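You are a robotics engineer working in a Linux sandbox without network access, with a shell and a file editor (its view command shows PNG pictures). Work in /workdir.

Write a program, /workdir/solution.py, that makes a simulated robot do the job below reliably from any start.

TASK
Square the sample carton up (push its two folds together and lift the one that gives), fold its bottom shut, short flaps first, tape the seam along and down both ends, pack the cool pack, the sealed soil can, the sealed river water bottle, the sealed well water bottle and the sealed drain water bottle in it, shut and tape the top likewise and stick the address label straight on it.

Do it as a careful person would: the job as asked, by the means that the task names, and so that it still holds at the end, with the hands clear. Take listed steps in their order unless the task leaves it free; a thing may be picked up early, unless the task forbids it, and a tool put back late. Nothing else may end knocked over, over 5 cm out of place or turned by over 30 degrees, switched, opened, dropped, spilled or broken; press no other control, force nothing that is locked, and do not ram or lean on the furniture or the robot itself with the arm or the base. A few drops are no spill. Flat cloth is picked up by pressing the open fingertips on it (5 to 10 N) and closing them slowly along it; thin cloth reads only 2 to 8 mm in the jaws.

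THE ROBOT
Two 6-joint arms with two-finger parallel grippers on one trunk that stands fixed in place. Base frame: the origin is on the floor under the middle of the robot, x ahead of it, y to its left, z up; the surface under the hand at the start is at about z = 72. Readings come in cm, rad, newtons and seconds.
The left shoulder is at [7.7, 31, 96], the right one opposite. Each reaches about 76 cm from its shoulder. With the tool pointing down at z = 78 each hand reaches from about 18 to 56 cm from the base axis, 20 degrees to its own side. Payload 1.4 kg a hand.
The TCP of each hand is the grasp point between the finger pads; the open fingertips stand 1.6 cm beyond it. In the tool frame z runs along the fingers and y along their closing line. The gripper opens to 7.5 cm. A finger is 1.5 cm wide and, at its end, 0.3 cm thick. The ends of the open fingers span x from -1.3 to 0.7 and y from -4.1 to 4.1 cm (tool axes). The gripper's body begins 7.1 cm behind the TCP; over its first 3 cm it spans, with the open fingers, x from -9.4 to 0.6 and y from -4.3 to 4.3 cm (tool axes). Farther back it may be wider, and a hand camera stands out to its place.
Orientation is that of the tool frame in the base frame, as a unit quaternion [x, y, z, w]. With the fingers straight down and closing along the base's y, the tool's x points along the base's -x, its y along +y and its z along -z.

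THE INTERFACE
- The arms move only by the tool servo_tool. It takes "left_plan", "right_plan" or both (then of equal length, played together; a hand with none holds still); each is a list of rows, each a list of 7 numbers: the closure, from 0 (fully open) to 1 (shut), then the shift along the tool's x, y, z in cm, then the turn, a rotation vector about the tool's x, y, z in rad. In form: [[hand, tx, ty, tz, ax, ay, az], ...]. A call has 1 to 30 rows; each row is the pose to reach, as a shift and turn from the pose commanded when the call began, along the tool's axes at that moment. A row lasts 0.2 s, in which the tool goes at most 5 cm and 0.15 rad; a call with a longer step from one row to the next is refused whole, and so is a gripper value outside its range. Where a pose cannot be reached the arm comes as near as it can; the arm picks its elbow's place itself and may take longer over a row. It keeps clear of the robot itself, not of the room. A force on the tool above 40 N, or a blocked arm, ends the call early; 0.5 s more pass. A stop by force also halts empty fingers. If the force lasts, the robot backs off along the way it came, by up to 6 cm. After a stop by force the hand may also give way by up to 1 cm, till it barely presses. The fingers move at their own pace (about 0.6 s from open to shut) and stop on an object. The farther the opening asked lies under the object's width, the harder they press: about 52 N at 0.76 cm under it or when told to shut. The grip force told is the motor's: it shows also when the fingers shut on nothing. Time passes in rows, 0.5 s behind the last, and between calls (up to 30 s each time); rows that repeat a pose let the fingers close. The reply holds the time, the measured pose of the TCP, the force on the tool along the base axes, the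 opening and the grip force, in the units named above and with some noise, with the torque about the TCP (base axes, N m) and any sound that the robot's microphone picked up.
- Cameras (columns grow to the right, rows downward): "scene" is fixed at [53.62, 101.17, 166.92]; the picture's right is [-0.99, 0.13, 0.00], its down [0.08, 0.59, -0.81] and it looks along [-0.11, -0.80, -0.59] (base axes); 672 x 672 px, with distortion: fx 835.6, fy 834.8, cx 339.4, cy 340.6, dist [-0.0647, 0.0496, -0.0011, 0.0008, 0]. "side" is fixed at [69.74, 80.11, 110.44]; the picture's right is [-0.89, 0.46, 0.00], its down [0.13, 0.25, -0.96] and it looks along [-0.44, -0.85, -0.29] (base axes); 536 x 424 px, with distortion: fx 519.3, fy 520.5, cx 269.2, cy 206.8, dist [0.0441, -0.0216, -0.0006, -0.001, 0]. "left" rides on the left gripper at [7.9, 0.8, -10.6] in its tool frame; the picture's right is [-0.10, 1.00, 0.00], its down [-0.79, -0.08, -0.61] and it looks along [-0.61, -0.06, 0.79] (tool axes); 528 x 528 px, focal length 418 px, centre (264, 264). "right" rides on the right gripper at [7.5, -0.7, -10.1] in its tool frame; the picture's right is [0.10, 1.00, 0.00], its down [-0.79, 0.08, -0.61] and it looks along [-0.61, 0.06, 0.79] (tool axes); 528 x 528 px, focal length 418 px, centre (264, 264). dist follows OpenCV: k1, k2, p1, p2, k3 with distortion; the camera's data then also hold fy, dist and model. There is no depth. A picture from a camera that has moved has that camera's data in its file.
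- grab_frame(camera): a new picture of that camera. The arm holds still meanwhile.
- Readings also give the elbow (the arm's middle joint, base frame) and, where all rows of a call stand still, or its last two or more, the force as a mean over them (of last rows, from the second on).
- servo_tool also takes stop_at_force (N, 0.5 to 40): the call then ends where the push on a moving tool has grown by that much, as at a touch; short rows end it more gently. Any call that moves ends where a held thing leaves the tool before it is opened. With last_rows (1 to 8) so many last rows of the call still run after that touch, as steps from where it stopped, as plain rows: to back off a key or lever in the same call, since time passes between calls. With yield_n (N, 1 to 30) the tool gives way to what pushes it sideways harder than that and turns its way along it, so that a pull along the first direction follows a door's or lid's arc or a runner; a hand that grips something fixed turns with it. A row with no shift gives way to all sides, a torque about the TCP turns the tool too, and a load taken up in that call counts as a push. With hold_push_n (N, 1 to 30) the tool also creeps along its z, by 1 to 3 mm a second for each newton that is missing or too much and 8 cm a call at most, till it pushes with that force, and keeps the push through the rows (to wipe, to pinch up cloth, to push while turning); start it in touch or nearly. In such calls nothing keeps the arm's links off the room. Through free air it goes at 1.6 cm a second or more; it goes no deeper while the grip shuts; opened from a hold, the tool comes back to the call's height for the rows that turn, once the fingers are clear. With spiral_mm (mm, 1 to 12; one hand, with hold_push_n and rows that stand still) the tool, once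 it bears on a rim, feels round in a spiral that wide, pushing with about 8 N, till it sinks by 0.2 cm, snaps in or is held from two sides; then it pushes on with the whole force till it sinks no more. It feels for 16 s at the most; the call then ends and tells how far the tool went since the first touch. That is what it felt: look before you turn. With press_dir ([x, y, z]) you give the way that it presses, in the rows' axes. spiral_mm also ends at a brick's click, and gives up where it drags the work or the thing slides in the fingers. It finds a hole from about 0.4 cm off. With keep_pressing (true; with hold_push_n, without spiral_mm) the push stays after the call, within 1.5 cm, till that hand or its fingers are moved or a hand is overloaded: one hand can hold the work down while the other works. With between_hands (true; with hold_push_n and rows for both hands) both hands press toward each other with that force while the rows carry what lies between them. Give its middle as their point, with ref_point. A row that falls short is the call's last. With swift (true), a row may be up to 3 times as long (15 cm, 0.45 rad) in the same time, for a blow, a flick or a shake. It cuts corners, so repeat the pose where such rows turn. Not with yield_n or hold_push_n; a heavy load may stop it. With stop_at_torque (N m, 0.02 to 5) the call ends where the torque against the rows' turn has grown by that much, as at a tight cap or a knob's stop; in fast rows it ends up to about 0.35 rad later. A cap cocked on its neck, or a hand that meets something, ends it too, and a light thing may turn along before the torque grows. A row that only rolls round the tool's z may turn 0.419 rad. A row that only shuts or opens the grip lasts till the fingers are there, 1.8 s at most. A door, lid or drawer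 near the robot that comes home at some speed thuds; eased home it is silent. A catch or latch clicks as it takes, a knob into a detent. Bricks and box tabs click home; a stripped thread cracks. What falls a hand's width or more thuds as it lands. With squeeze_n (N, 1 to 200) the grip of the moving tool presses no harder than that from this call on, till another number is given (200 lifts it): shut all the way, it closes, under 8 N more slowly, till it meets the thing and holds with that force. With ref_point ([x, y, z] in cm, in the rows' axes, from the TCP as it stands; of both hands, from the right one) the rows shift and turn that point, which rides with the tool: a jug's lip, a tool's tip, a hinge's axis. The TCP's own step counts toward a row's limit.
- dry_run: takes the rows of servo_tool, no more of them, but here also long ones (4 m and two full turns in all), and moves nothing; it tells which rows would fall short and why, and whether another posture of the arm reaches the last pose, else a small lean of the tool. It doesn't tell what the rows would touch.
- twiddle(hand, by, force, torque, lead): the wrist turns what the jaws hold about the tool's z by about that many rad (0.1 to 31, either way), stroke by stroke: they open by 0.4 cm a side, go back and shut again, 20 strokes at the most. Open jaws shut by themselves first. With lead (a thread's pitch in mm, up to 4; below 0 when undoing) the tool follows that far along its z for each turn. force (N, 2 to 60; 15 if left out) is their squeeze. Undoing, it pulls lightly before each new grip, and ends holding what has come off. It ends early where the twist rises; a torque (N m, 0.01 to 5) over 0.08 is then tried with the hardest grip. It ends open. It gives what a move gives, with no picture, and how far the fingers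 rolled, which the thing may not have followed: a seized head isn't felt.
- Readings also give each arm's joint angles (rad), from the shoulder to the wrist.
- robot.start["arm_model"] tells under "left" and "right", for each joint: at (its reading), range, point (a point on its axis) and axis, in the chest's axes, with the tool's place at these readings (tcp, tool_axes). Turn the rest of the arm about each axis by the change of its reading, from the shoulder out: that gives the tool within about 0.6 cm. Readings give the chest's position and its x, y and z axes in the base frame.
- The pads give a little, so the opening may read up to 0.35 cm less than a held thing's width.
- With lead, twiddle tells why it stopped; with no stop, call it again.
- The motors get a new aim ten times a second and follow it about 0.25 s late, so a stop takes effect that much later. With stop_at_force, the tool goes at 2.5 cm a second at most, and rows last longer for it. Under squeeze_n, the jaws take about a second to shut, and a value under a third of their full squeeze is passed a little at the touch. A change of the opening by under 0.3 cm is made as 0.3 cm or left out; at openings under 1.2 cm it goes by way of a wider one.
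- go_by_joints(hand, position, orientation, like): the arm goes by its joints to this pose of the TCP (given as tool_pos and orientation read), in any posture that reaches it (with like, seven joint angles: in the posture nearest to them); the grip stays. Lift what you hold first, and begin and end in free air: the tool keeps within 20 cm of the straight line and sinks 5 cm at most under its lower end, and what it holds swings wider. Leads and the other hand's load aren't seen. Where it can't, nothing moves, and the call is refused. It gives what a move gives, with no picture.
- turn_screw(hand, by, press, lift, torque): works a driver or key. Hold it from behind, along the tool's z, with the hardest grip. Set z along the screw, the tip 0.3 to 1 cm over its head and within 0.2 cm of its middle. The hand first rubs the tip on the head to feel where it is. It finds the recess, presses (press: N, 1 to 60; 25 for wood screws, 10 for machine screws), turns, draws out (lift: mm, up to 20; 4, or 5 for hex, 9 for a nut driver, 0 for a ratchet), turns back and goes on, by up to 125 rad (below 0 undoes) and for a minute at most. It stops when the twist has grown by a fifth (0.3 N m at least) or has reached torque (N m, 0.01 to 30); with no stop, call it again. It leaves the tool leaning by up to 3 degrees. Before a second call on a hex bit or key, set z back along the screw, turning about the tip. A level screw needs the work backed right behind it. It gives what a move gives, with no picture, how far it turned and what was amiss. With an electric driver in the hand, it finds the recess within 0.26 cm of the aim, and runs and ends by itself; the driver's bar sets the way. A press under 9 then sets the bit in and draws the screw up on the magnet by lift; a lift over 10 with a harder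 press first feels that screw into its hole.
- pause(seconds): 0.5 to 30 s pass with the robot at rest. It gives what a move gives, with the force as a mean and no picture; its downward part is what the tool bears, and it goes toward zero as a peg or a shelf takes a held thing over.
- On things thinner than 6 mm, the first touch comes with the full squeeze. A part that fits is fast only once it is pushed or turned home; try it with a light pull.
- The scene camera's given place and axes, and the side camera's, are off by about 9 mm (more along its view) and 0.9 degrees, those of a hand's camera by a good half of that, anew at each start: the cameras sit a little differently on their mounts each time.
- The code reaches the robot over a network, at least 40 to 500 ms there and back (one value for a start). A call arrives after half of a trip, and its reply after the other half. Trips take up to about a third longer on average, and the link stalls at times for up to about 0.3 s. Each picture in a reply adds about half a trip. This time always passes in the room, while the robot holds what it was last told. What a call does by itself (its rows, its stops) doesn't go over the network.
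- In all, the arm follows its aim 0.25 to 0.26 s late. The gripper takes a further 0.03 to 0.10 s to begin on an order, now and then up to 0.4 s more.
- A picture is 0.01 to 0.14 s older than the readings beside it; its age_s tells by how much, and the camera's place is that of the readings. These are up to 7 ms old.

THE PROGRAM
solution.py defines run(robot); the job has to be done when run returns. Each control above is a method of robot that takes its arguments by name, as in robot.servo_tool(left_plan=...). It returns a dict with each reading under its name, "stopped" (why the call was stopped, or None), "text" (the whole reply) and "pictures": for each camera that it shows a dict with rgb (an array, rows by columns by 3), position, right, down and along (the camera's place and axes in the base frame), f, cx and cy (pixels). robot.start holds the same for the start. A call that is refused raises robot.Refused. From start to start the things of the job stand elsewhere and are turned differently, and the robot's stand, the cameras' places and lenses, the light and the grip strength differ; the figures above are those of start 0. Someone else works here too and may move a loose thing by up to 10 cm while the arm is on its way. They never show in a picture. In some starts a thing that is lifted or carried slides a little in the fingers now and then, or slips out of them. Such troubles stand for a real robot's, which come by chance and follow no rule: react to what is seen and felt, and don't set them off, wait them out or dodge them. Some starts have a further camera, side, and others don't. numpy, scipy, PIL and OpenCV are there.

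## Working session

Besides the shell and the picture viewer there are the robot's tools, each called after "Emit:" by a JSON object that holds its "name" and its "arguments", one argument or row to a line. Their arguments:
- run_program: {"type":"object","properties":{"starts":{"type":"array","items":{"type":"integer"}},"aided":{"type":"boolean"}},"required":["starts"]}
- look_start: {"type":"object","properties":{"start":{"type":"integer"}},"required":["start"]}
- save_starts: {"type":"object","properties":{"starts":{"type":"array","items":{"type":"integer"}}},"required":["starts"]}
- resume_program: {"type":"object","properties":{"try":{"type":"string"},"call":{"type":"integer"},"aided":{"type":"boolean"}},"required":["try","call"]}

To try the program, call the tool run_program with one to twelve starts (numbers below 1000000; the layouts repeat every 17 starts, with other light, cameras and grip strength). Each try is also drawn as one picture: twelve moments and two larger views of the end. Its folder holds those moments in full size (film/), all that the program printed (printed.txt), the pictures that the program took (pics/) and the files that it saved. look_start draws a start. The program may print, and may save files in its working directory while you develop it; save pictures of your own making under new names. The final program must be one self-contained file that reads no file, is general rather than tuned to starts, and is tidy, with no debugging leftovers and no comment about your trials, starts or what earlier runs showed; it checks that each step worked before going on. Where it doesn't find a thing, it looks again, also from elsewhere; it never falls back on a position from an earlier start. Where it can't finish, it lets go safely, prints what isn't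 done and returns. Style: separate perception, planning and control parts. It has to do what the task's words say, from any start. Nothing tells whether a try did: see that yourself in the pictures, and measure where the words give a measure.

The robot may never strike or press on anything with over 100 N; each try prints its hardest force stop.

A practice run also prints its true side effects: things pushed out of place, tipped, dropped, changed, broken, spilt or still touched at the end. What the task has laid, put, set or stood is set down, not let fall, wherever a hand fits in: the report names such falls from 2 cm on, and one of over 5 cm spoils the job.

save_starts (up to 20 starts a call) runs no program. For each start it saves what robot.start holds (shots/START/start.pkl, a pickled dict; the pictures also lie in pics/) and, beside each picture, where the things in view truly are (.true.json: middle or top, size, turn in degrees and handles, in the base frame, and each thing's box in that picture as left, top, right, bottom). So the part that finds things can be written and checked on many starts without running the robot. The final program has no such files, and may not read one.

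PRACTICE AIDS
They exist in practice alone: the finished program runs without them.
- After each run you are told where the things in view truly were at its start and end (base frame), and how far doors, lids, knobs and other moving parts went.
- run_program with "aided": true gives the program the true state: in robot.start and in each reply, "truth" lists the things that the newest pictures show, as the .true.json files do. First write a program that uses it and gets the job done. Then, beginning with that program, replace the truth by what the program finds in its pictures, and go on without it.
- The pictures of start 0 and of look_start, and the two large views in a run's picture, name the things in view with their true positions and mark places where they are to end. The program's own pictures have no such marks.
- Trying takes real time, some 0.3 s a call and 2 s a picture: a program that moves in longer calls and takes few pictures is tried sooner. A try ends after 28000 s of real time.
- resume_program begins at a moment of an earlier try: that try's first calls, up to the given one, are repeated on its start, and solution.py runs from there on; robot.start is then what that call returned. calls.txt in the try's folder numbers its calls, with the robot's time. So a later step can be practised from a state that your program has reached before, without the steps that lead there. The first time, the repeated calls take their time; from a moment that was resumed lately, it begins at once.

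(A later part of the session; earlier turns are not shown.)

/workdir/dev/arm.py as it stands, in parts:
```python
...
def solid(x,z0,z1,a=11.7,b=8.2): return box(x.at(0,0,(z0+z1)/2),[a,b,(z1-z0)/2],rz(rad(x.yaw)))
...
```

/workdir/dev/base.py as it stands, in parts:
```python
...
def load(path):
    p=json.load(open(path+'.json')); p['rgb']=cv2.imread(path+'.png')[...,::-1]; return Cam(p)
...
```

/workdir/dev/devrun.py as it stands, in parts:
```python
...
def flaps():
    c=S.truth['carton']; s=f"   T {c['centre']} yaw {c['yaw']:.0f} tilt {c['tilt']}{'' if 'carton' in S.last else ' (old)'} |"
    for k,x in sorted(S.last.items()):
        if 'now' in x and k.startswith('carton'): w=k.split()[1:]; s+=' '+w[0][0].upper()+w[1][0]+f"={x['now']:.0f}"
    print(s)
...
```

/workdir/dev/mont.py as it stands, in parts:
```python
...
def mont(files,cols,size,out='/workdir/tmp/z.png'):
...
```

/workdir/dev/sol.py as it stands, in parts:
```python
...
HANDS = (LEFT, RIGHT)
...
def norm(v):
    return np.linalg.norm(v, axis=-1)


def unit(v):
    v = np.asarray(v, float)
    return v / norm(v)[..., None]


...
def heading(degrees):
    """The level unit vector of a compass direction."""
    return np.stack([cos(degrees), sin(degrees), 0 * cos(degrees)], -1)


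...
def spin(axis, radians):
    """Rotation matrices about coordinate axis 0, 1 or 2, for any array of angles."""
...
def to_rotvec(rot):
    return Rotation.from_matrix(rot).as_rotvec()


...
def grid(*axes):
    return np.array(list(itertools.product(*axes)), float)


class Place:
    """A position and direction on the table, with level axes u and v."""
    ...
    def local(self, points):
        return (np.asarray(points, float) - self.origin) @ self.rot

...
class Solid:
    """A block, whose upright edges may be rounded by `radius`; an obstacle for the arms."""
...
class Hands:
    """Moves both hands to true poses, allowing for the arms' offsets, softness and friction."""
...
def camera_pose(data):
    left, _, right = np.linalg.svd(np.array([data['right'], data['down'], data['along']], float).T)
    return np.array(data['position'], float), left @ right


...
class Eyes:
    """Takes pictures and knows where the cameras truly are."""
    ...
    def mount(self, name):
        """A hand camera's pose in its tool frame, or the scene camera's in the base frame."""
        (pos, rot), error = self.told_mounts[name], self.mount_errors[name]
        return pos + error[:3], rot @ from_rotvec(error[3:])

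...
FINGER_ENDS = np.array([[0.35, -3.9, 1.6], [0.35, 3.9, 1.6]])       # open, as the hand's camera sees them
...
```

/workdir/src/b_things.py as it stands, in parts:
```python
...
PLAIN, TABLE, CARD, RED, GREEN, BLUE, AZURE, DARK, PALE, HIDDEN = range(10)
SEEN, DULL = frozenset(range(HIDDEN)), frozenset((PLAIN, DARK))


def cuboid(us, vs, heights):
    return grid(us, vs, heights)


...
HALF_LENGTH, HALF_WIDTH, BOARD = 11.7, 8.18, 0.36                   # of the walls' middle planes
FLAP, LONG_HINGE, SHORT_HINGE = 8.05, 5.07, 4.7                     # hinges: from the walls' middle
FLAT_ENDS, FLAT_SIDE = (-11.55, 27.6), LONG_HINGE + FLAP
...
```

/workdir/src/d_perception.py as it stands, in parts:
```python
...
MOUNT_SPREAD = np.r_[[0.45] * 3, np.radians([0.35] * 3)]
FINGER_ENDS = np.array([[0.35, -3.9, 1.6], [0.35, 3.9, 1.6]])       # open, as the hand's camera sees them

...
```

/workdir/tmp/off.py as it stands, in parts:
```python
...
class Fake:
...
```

```bash
cd /workdir; cut -c1-130 runs/054_start0/log.txt; for s in 1 7; do tail -11 runs/054_start$s/log.txt; done; ls runs/054_start0/pics | head -8; cat dev/mont.py; rm tmp/z.png; python3 dev/mont.py 054_start1 6 260
```

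```text
#1 survey:1322 L 38,42,110 e-0.1,-0.2,-0.2 a1 g7.5 
#2 pic left survey:1323
#3 survey:1322 R 18,-58,104 e0.1,-0.1,-0.0 a0 g7.5 
#4 pic right survey:1323
#5 survey:1322 L 46,23,110 e-0.1,-0.4,-0.2 a0 g7.5 
#6 pic left survey:1323
#7 survey:1322 R 40,-38,110 e0.1,0.0,-0.1 a1 g7.5 
#8 pic right survey:1323
#9 survey:1322 L 36,10,110 e0.0,-0.1,-0.2 a1 g7.5 
#10 pic left survey:1323
#11 survey:1322 R 33,-18,108 e-0.1,0.1,-0.1 a1 g7.5 
#12 pic right survey:1323
#13 pic scene survey:1324
#14 park:1285 R 38,-45,110 e0.1,0.0,-0.3 a1 g7.5 
#15 park:1285 R 37,-51,111 e-0.2,-0.2,-0.2 a0 g7.5 
#16 survey:1339 L 39,19,99 e0.0,0.1,-0.0 a1 g7.5 
#17 pic left survey:1340
#18 survey:1339 L 36,19,90 e-0.0,0.2,-0.0 a0 g7.5 
#19 pic left survey:1340
#20 survey:1339 L 31,14,98 e-0.2,0.1,-0.0 a0 g7.5 
#21 pic left survey:1340
#22 survey:1339 L 49,10,96 e0.0,0.0,-0.0 a0 g7.5 
#23 pic left survey:1340
#24 survey:1339 L 29,11,86 e-0.0,0.1,-0.1 a0 g7.5 
#25 pic left survey:1340
#26 survey:1339 L 47,29,87 e-0.2,0.1,0.1 a1 g7.5 
#27 pic left survey:1340
#28 park:1285 L 39,50,108 e-0.2,-0.2,-0.0 a0 g7.5 
#29 park:1285 L 37,51,111 e-0.2,-0.2,-0.2 a1 g7.5 
#30 survey:1339 R 25,-16,88 e0.2,0.1,0.0 a0 g7.5 
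#31 pic right survey:1340
#32 survey:1339 R 45,-4,95 e-0.0,0.0,0.1 a0 g7.5 
#33 pic right survey:1340
#34 survey:1339 R 47,2,95 e-0.1,0.2,0.2 a1 g7.5 
#35 pic right survey:1340
#36 survey:1339 R 17,-5,94 e-0.1,-0.2,0.1 a0 g7.5 
#37 pic right survey:1340
#38 survey:1339 R 30,-5,81 e-0.1,-0.3,-0.2 a0 g7.5 
#39 pic right survey:1340
#40 survey:1339 R 25,-38,85 e0.1,-0.1,-0.0 a0 g7.5 
#41 pic right survey:1340
#42 park:1285 R 37,-51,111 e0.1,0.1,0.1 a0 g7.5 
#43 pic scene survey:1343
res 0.86 table [ 34.3 -32.2 -45.9] [32.5 55.2]
leaflet [-1.  -0.2 -1. ] [0.8 0.6]
address label [-0.7 -0.4 -0.4] [0.7 0.9]
tape gun [-0.9  0.1  0.5] [0.5 0.4]
carton [-0.7 -0.3 -0.6] [0.8 0.9]
cool pack [-0.8 -0.3 -0.2] [0.8 0.9]
soil can [-0.4 -0.5  0. ] [0.7 0.4]
river water bottle [-0.3 -0.4  0. ] [0.9 0.9]
well water bottle [-0.4 -0.4  0. ] [0.9 0.9]
drain water bottle [-0.6 -0.5  0. ] [0.9 0.9]
== checkpoint 43 end t=104
res 0.80 table [ 31.7 -28.5 -44.1] [32.3 55.7]
leaflet [0.8 0.1 1.1] [0.8 0.8]
address label [-0.6  0.7  0.7] [0.8 0.9]
tape gun [ 0.9 -0.6  2.2] [0.5 0.6]
carton [-0.3  0.1  1.7] [0.7 0.9]
cool pack [-1.   0.2  1.9] [0.8 0.9]
soil can [-0.7  0.8  0. ] [0.6 0.5]
river water bottle [-0.7  0.5  0. ] [1.  1.1]
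well water bottle [-0.4  0.5  0. ] [1.  1.1]
drain water bottle [-0.4  0.7  0. ] [1.  0.8]
== checkpoint 43 end t=105
res 0.76 table [52.6  7.8  0.5] [31.7 54.4]
leaflet [0.6 0.7 1.2] [0.8 0.7]
address label [-0.2  0.2  0.5] [0.5 0.8]
tape gun [0.9 0.5 1. ] [0.7 0.6]
carton [0.1 0.1 0.1] [1. 1.]
cool pack [-0.4  0.1  0.9] [0.7 1. ]
soil can [-0.2  0.1  0. ] [0.9 0.6]
river water bottle [-0.   0.3  0. ] [0.9 1. ]
well water bottle [-0.1  0.2  0. ] [0.9 0.9]
drain water bottle [-0.7 -0.5  0. ] [0.9 0.8]
== checkpoint 44 end t=104
000_left.json
000_left.png
000_right.json
000_right.png
000_scene.json
000_scene.png
000_side.json
000_side.png
import sys,glob,cv2,numpy as np,os
# usage: mont.py run cols size patterns...
def mont(files,cols,size,out='/workdir/tmp/z.png'):
    ims=[]
    for f in files:
        im=cv2.imread(f) if isinstance(f,str) else f
        sc=size/max(im.shape[:2]); im=cv2.resize(im,None,fx=sc,fy=sc,interpolation=cv2.INTER_AREA if sc<1 else cv2.INTER_CUBIC)
        o=np.zeros((size,size,3),np.uint8); o[:im.shape[0],:im.shape[1]]=im[:size,:size]
        if isinstance(f,str): cv2.putText(o,os.path.basename(f)[:-4],(4,16),0,.55,(0,255,255),2)
        ims.append(o)
    while len(ims)%cols: ims.append(ims[0]*0)
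    cv2.imwrite(out,np.vstack([np.hstack(ims[i:i+cols]) for i in range(0,len(ims),cols)]))
if __name__=='__main__':
    run=sorted(glob.glob(f'/workdir/runs/{sys.argv[1]}*'))[-1]; fs=[]
    for p in sys.argv[4:] or ['*']:
        fs+=[f for f in sorted(glob.glob(f'{run}/pics/{p}*.png')) if '000_' not in f or p.startswith('000')]
    print(run,len(fs)); mont(fs,int(sys.argv[2]),int(sys.argv[3]))
/workdir/runs/054_start1 20
```

View /workdir/tmp/z.png

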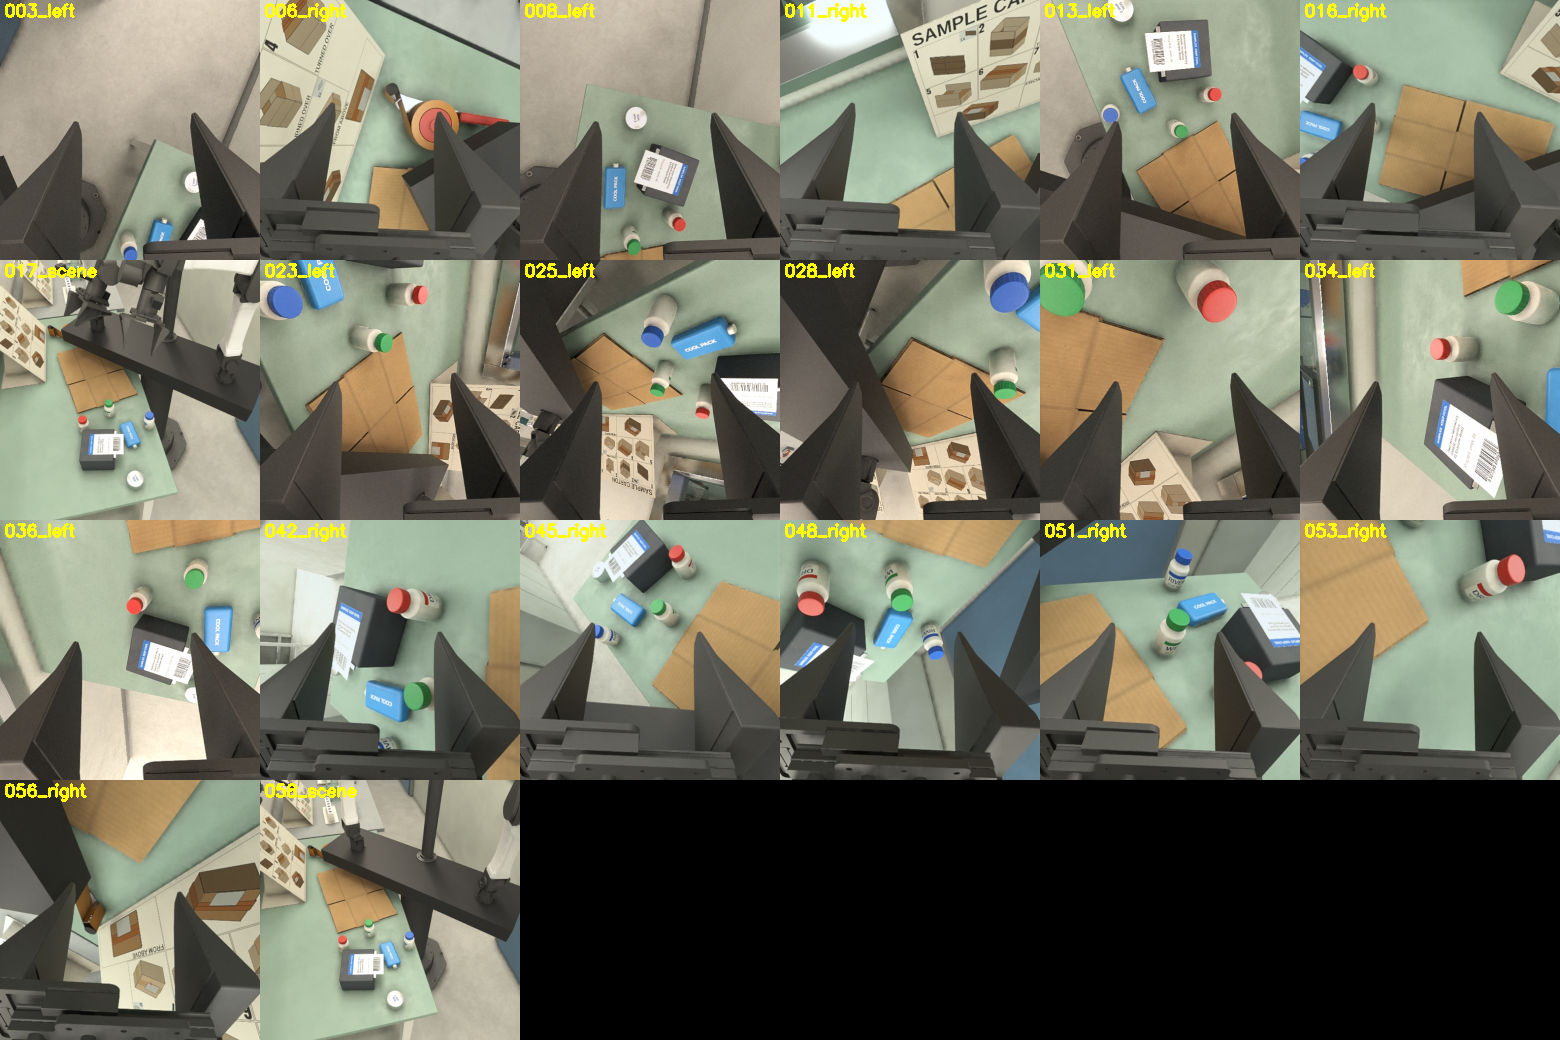

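```bash
cd /workdir; cat > tmp/fe.py <<'EOF'
from off import *
rows=[]
for n in range(17):
    st=pickle.load(open(f'/workdir/shots/{n}/start.pkl','rb')); r=Fake(); r.start=st; H=Hands(r); E=Eyes(H)
    for h in HANDS:
        rgb=st['pictures'][h]['rgb']; g=cv2.GaussianBlur(rgb.astype(np.float32),(0,0),.8)[...,1]
        still=(g<100).astype(np.uint8); _,lab=cv2.connectedComponents(cv2.morphologyEx(still,cv2.MORPH_OPEN,np.ones((3,3))))
        ends=[]
        for c in (slice(60,250),slice(280,470)):
            y,x=np.nonzero(lab[150:300,c]==lab[-20,264]); ends.append([c.start+x[y<y.min()+4].mean(),150+y.min()])
        pos,rot=E.mount(h); seen=(FINGER_ENDS-pos)@rot; pr=seen[:,:2]/seen[:,2:]*st['pictures'][h]['f']+264
        d=(np.array(ends)-pr).ravel(); rows.append((h,pos,rot,np.array(ends),st['pictures'][h]['f'],d)); print(n,h[0],pos,round(st['pictures'][h]['f']),d.round())
ok=[r for r in rows if r[3][:,1].min()>151 and abs(r[5][1]-r[5][3])<25]
def res(p):
    F=np.array([[p[0],-p[1],1.6],[p[0],p[1],1.6]]); o=[]
    for h,pos,rot,e,f,d in ok: s=(F-pos)@rot; o.append((e-(s[:,:2]/s[:,2:]*f+264)).ravel())
    return np.concatenate(o)
x=least_squares(res,[.35,3.9],loss='soft_l1',f_scale=8).x; print(len(ok),x,res(x).reshape(-1,4).std(0))
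EOF
cd tmp; python3 fe.py
```

```text
0 l [  7.9    0.75 -10.63] 418 [-39. -81. -14.   7.]
0 r [  7.46  -0.78 -10.05] 418 [-11.  -1. -37.  -4.]
1 l [  7.96   0.81 -10.62] 418 [  3. -81.  -3. -62.]
1 r [  7.99  -0.74 -10.63] 418 [ -3.  -3.  39. -31.]
2 l [  7.99   0.73 -10.61] 418 [-63. -83.   4. -25.]
2 r [  7.95  -0.83 -10.59] 418 [-4. -5.  7. -5.]
3 l [  7.96   0.77 -10.59] 418 [ 34. -82.  -4. -63.]
3 r [  7.99  -0.85 -10.65] 418 [-32. -15.   1. -19.]
4 l [  8.     0.76 -10.63] 418 [ -6. -17. -74. -64.]
4 r [  7.99  -0.8  -10.65] 418 [11. -7.  8. -8.]
5 l [  7.93   0.82 -10.62] 418 [-39. -81.  -4.   1.]
5 r [  7.93  -0.71 -10.63] 418 [11.  0. -2. -1.]
6 l [  7.86   0.79 -10.62] 418 [  1. -80.  -6.  -6.]
6 r [  7.88  -0.74 -10.65] 418 [ 9. -2.  7. -3.]
7 l [  7.91   0.8  -10.64] 418 [-2. -4.  6. -7.]
7 r [  7.9   -0.8  -10.66] 418 [-43. -60. -73. -79.]
8 l [  8.04   0.79 -10.61] 418 [-60. -83.   3.  -8.]
8 r [  8.03  -0.8  -10.62] 418 [12. 11.  5. 11.]
9 l [  7.99   0.73 -10.67] 418 [-14.  -4.   3. -25.]Traceback (most recent call last):
  File "/workdir/tmp/fe.py", line 10, in <module>
    y,x=np.nonzero(lab[150:300,c]==lab[-20,264]); ends.append([c.start+x[y<y.min()+4].mean(),150+y.min()])
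                                                                           ~~~~~^^
    return umr_minimum(a, axis, None, out, keepdims, initial, where)
ValueError: zero-size array to reduction operation minimum which has no identity
```

```bash
cd /workdir; cat > tmp/fe2.py <<'EOF'
from off import *
for n in (0,1,2):
    d=glob.glob(f'/workdir/runs/05[23]_start{n}')[0]; data,sc,T=pickle.load(open(d+'/data.pkl','rb'))
    for h in HANDS:
        out=[]
        for x in data:
            if x[0]==h:
                rot=Rotation.from_quat(x[1][h+'_orientation']).as_matrix(); e,a=camera_pose(x[2]); out.append(np.r_[(e-x[1][h+'_tool_pos'])@rot,np.degrees(to_rotvec(rot.T@a))])
        print(n,h,np.mean(out,0),np.std(out,0))
EOF
cd tmp; python3 fe2.py; python3 - <<'EOF'
import sys; sys.path.insert(0,'/workdir/tmp')
from off import *
ims=[]
for n in range(12):
    st=pickle.load(open(f'/workdir/shots/{n}/start.pkl','rb')); ims.append(st['pictures']['left' if n%2 else 'right']['rgb'][140:340,90:440,::-1])
cv2.imwrite('/workdir/tmp/z.png',np.vstack([np.hstack(ims[i:i+4]) for i in range(0,12,4)]))
EOF
```

```text
0 left [  7.93   0.78 -10.62 -28.43 -31.36  91.81] [0.03 0.03 0.03 0.07 0.07 0.04]
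0 right [  7.55  -0.73 -10.03 -30.6  -27.7   81.14] [0.04 0.03 0.02 0.04 0.05 0.04]
1 left [  7.98   0.75 -10.63 -28.5  -31.24  91.79] [0.02 0.02 0.02 0.06 0.05 0.05]
1 right [  7.94  -0.79 -10.63 -30.53 -27.7   81.09] [0.03 0.03 0.03 0.07 0.07 0.05]
2 left [  7.99   0.79 -10.58 -28.46 -31.39  91.75] [0.04 0.02 0.03 0.09 0.05 0.05]
2 right [  7.95  -0.78 -10.64 -30.53 -27.7   81.12] [0.04 0.04 0.04 0.1  0.07 0.08]
```

View /workdir/tmp/z.png

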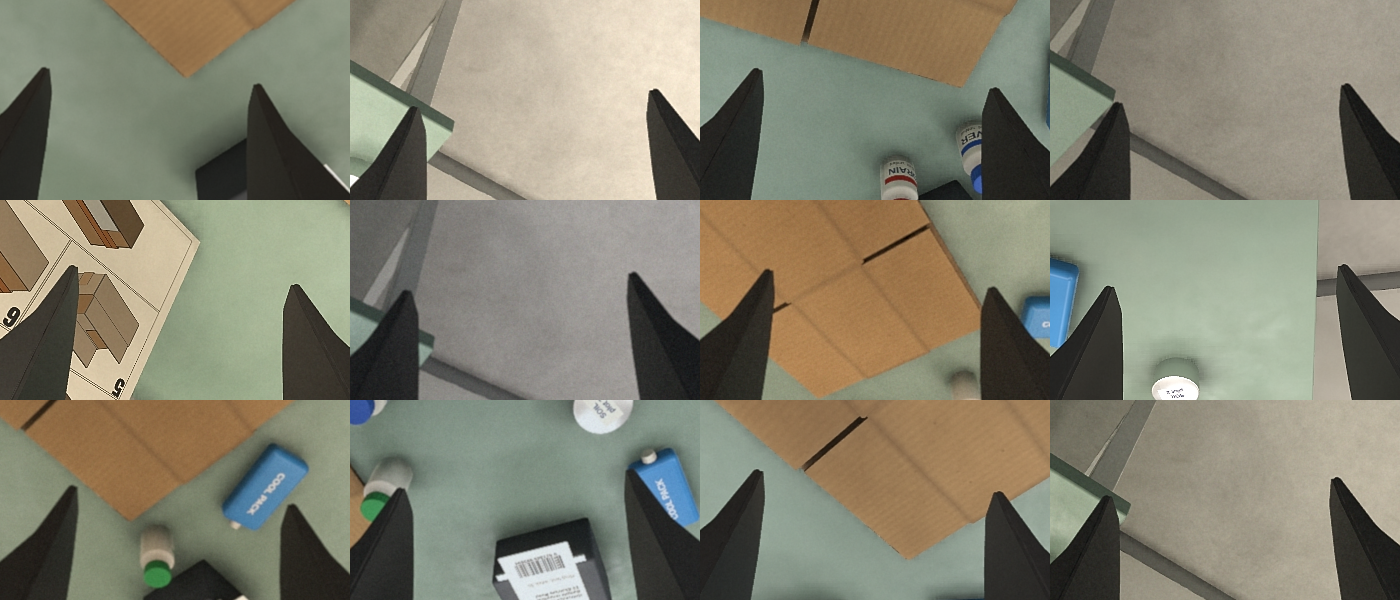

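```bash
cd /workdir; python3 - <<'EOF'
s=open('tmp/fe.py').read()
s=s.replace("still=(g<100)","still=(g<np.percentile(g[300:340,90:440],18)*1.25+16)").replace("y,x=np.nonzero(lab[150:300,c]==lab[-20,264]); ends","y,x=np.nonzero((lab[150:300,c]>0)&np.isin(lab[150:300,c],lab[330]))\n            if not len(y): y,x=np.zeros(1),np.zeros(1)\n            ends").replace("print(n,h[0],pos,round(st['pictures'][h]['f']),d.round())","print(n,h[0],d.round(),end=';')").replace("abs(r[5][1]-r[5][3])<25","abs(r[5][1]-r[5][3])<7 and abs(r[5][0]-r[5][2])<30")
open('tmp/fe.py','w').write(s)
EOF
cd tmp; python3 fe.py
```

```text
0 l [ -7.   6. -14.   7.];0 r [-11.   1. -37.  -3.];1 l [ 3. 14. 17. 18.];1 r [ -3.  -3.  39. -30.];2 l [  1. -24.   5. -24.];2 r [-4. -4.  7. -4.];3 l [ 5. 11.  8. 11.];3 r [-31. -14. -15. -14.];4 l [ -6. -16.  -1. -14.];4 r [11. -7.  8. -7.];5 l [-5. -1. -4.  2.];5 r [11.  0. -2.  0.];6 l [-10.  -6.  -6.  -6.];6 r [ 9. -1.  7. -2.];7 l [-2. -3.  6. -6.];7 r [-43. -60.  -5.  -7.];8 l [-2. -6.  3. -7.];8 r [11. 13.  6. 12.];9 l [-14.  -3.  -2. -13.];9 r [ 7. -7. 27. -2.];10 l [-7. 15. 18. 11.];10 r [-2. -4. 14. -0.];11 l [-5.  3. -1.  5.];11 r [ -8.  -7. -12.  -7.];12 l [-88. -31.  -1.   3.];12 r [ 48.  -8. -13.  -2.];13 l [11. 17.  9. 14.];13 r [-19.   6.  -1.   4.];14 l [-21. -21.   1. -23.];14 r [-14. -16.   3. -12.];15 l [-14.  -4.   9.  -6.];15 r [-25.  -8.  -3.  -7.];16 l [  3. -23.  10. -23.];16 r [-14. -15. -11. -12.];29 [0.49 4.  ] [11.03 11.08 12.07 10.75]
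```

```bash
cd /workdir; sed -i 's/\[\[0.35, -3.9, 1.6\], \[0.35, 3.9, 1.6\]\]/[[0.5, -4.0, 1.6], [0.5, 4.0, 1.6]]/' src/d_perception.py; rm tmp/z.png; ls runs/037_start7/pics runs/011_start7/pics | tr '\n' ' '; python3 - <<'EOF'
import sys,glob; sys.path.insert(0,'/workdir/dev')
from mont import mont
a=sorted(glob.glob('/workdir/runs/037_start7/pics/*right.png'))[-3:]+sorted(glob.glob('/workdir/runs/011_start7/pics/*right.png'))[1:4]
mont(a,3,520)
EOF
```

```text
runs/011_start7/pics: 000_left.json 000_left.png 000_right.json 000_right.png 000_scene.json 000_scene.png 000_side.json 000_side.png 004_right.json 004_right.png 011_right.json 011_right.png 014_right.json 014_right.png 016_right.json 016_right.png 020_right.json 020_right.png 021_scene.json 021_scene.png  runs/037_start7/pics: 183_left.json 183_left.png 193_right.json 193_right.png 200_scene.json 200_scene.png 201_side.json 201_side.png 202_right.json 202_right.png 
```

View /workdir/tmp/z.png

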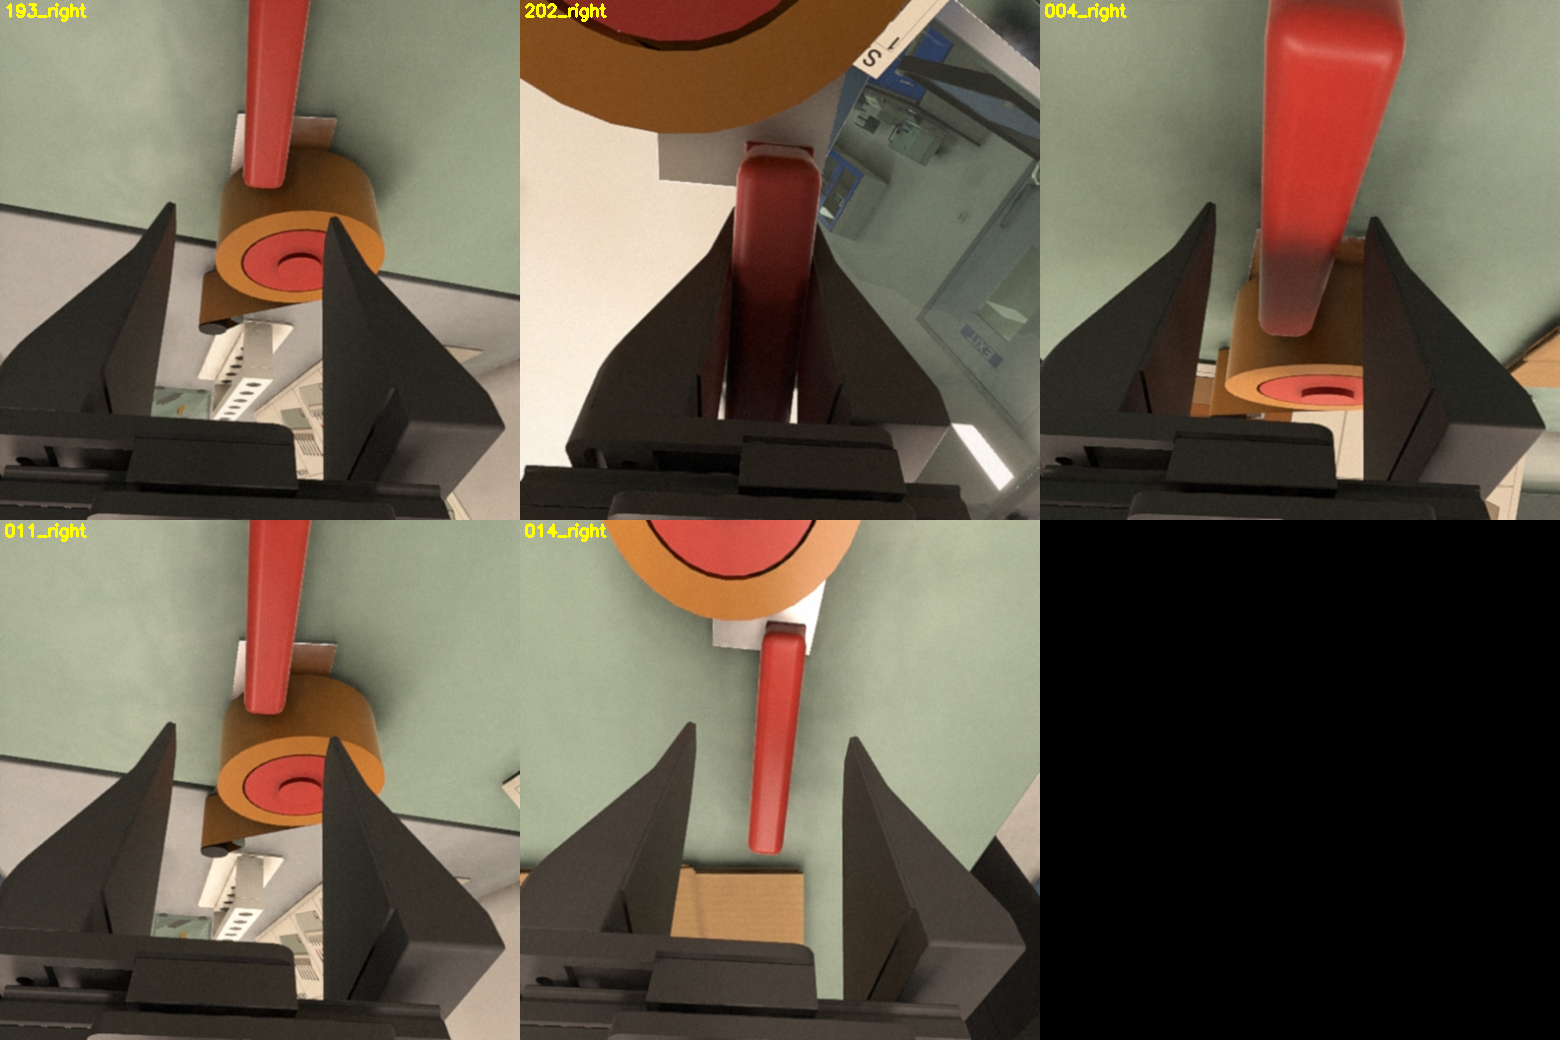

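```bash
cd /workdir; cat >> src/b_things.py <<'EOF'
RIGHT_END, FAR_SIDE, LEFT_END, NEAR_SIDE = SIDES = (0, 90, 180, 270)        # the walls, by the way they face


def panel(middle, along, normal, rise, low, high):
    """A sheet of board that reaches `along` to both sides and from low to high in the direction `rise`."""
    return Solid(middle + (low + high) / 2 * rise, [norm(along), BOARD / 2, (high - low) / 2],
                 np.array([unit(along), normal, rise]).T)


class Box:
    """The opened carton. It lies on a long wall, stands on its lower flaps or stands on its shut bottom."""

    name = 'carton'

    def __init__(self, place, shear, lying=False, on_flaps=True):
        self.place, self.shear, self.lying, self.on_flaps = place, shear, lying, on_flaps
        self.angles = dict.fromkeys(SIDES, 0.0)                     # of the upper flaps; 90 is shut

    @property
    def middle(self):
        """The height of the walls' middle."""
        return FLAT_SIDE if self.on_flaps else LONG_HINGE + BOARD / 2

    @property
    def top(self):
        """The height of the upper face when it is shut."""
        return self.middle + LONG_HINGE + BOARD / 2

    @property
    def numbers(self):
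        return np.array([*self.place.numbers, self.shear, *self.angles.values()])

    def like(self, numbers):
        box = Box(Place(*numbers[:3]), numbers[3], self.lying, self.on_flaps)
        box.angles = dict(zip(SIDES, numbers[4:]))
        return box

    def at(self, place=None, shear=None, angles=None):
        return self.like([*(place or self.place).numbers, shear or self.shear, *(angles or self.angles.values())])

    def panels(self):
        """The walls, with the lower flaps, and the upper flaps."""
        a, b, panels = HALF_LENGTH * X, HALF_WIDTH * heading(self.shear), []
        for side, middle, along in zip(SIDES, (a, b, -a, -b), (b, -a, -b, a)):
            hinge, out, angle = LONG_HINGE if side % 180 else SHORT_HINGE, np.cross(unit(along), Z), self.angles[side]
            panels += [panel(middle, along, out, Z, -hinge - (FLAP if self.on_flaps else BOARD / 2), hinge),
                       panel(middle + hinge * Z, along - 0.35 * unit(along), cos(angle) * out + sin(angle) * Z,
                             cos(angle) * Z - sin(angle) * out, 0, FLAP)]
        if not self.on_flaps:
            panels.append(panel(-LONG_HINGE * Z, a, Z, Y, -HALF_WIDTH, HALF_WIDTH))
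        rot = self.place.rot @ spin(0, math.pi / 2 * self.lying)
        centre = self.place.origin + (rot @ b + BOARD / 2 * Z if self.lying else self.middle * Z)
        return [Solid(centre + rot @ solid.centre, solid.half, rot @ solid.rot) for solid in panels]

    def pieces(self):
        return [solid.centre + (CORNERS * solid.half) @ solid.rot.T for solid in self.panels()]

    def solids(self):
        corners = self.place.local(np.vstack(self.pieces()))
        return [Solid.on(self.place, *np.c_[corners.min(0), corners.max(0)])]

    def on_flap(self, side, angle, radius, along=0.0, proud=0.0):
        """A point on an upper flap at this angle, and the way that folds the flap further."""
        out = heading(self.place.yaw + side)
        half, hinge = (HALF_WIDTH, LONG_HINGE) if side % 180 else (HALF_LENGTH, SHORT_HINGE)
        push = -cos(angle) * out - sin(angle) * Z
        return (self.place.at(0, 0, self.middle + hinge) + half * out + along * np.cross(Z, out)
                + radius * (cos(angle) * Z - sin(angle) * out) - proud * push), push


EOF
python3 - <<'EOF'
p='/workdir/src/b_things.py'; s=open(p).read()
s=s.replace("""def cuboid(us, vs, heights):""","""CORNERS = grid(*[(-1, 1)] * 3)


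def cuboid(us, vs, heights):""").replace("SEEN, DULL = frozenset(range(HIDDEN)), frozenset((PLAIN, DARK))\n\n\nCORNERS","SEEN, DULL = frozenset(range(HIDDEN)), frozenset((PLAIN, DARK))\nCORNERS")
open(p,'w').write(s)
EOF
cat tmp/lay.py | head -30; python3 - <<'EOF'
import json,glob
for f in glob.glob('/workdir/shots/7/pics/*.true.json')[:1]:
    for x in json.load(open(f)): print({k:v for k,v in x.items() if k!='box'}) if 'flap' not in x['name'] and 'wall' not in x['name'] else 0
EOF
```

```text
import sys; sys.path.insert(0,'/workdir/dev')
from arm import *
import glob
def truth_of(n):
    d=pickle.load(open(glob.glob(f'/workdir/runs/05[23]_start{n}/data.pkl')[0],'rb')); return d[2]
if __name__=='__main__':
    T=truth_of(0)
    for k,v in T.items():
        if 'flap' not in k and 'wall' not in k and 'hinge' not in k and 'fold' not in k: print(k,{a:b for a,b in v.items() if a!='name'})
    S=3.0; tiles=[]
    for n in range(17):
        T=truth_of(n); im=np.full((int(100*S),int(130*S),3),255,np.uint8)
        px=lambda p: np.int32(np.stack([(55-np.asarray(p)[...,1])*S,(88-np.asarray(p)[...,0])*S],-1))
        def rect(c,yaw,a0,a1,b0,b1,col,th=1):
            c=np.array([c[0],c[1],0]); u,v=D(yaw),D(yaw+90); cv2.polylines(im,[px(np.array([c+a*u+b*v for a,b in ((a0,b0),(a1,b0),(a1,b1),(a0,b1))]))],True,col,th)
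        g=[v for k,v in T.items() if 'gun' in k][0]; ty=g['yaw']-10; ty=round(ty/45)*45
        rect(g['centre'],ty,-24.5,37.5,-20,90,(0,150,0))
        rect(g['centre'],ty,18,37.3,-12,30,(150,150,150))
        rect([0,0],0,-8,15.7,-43.3,43.3,(0,0,0))
        rect(g['centre'],g['yaw'],-15.35,-3.35,-2.8,-.6,(0,0,255),2); rect(g['centre'],g['yaw'],-2,15.3,-6,6,(0,120,255))
        c=T['carton']; rect(c['centre'],c['yaw'],-11.5,27.5,-13.1,13.1,(40,90,150),2)
        for k,v in T.items():
            if 'bottle' in k: cv2.circle(im,tuple(px(v['centre']).tolist()),int(2*S),(200,0,200),-1)
            if 'can' in k: cv2.circle(im,tuple(px(v['centre']).tolist()),int(2.7*S),(100,100,100),-1)
            if 'cool' in k: rect(v['centre'],v['yaw'],-5.4,5.4,-2.6,2.6,(255,0,0),2)
            if 'label' in k: rect(v['centre'],v['yaw'],-6,6,-3.3,8.5,(0,0,0),2)
        for y in (30,-30): cv2.circle(im,tuple(px([6,y]).tolist()),5,(0,0,0),-1)
        cv2.drawMarker(im,tuple(px([42,-12]).tolist()),(0,0,0))
        cv2.putText(im,str(n),(5,25),0,.8,(0,0,0),2); cv2.rectangle(im,(0,0),im.shape[1::-1],(0,0,0)); tiles.append(im)
    tiles+=[tiles[0]*0+255]*3Traceback (most recent call last):
  File "<stdin>", line 3, in <module>
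TypeError: string indices must be integers, not 'str'
```

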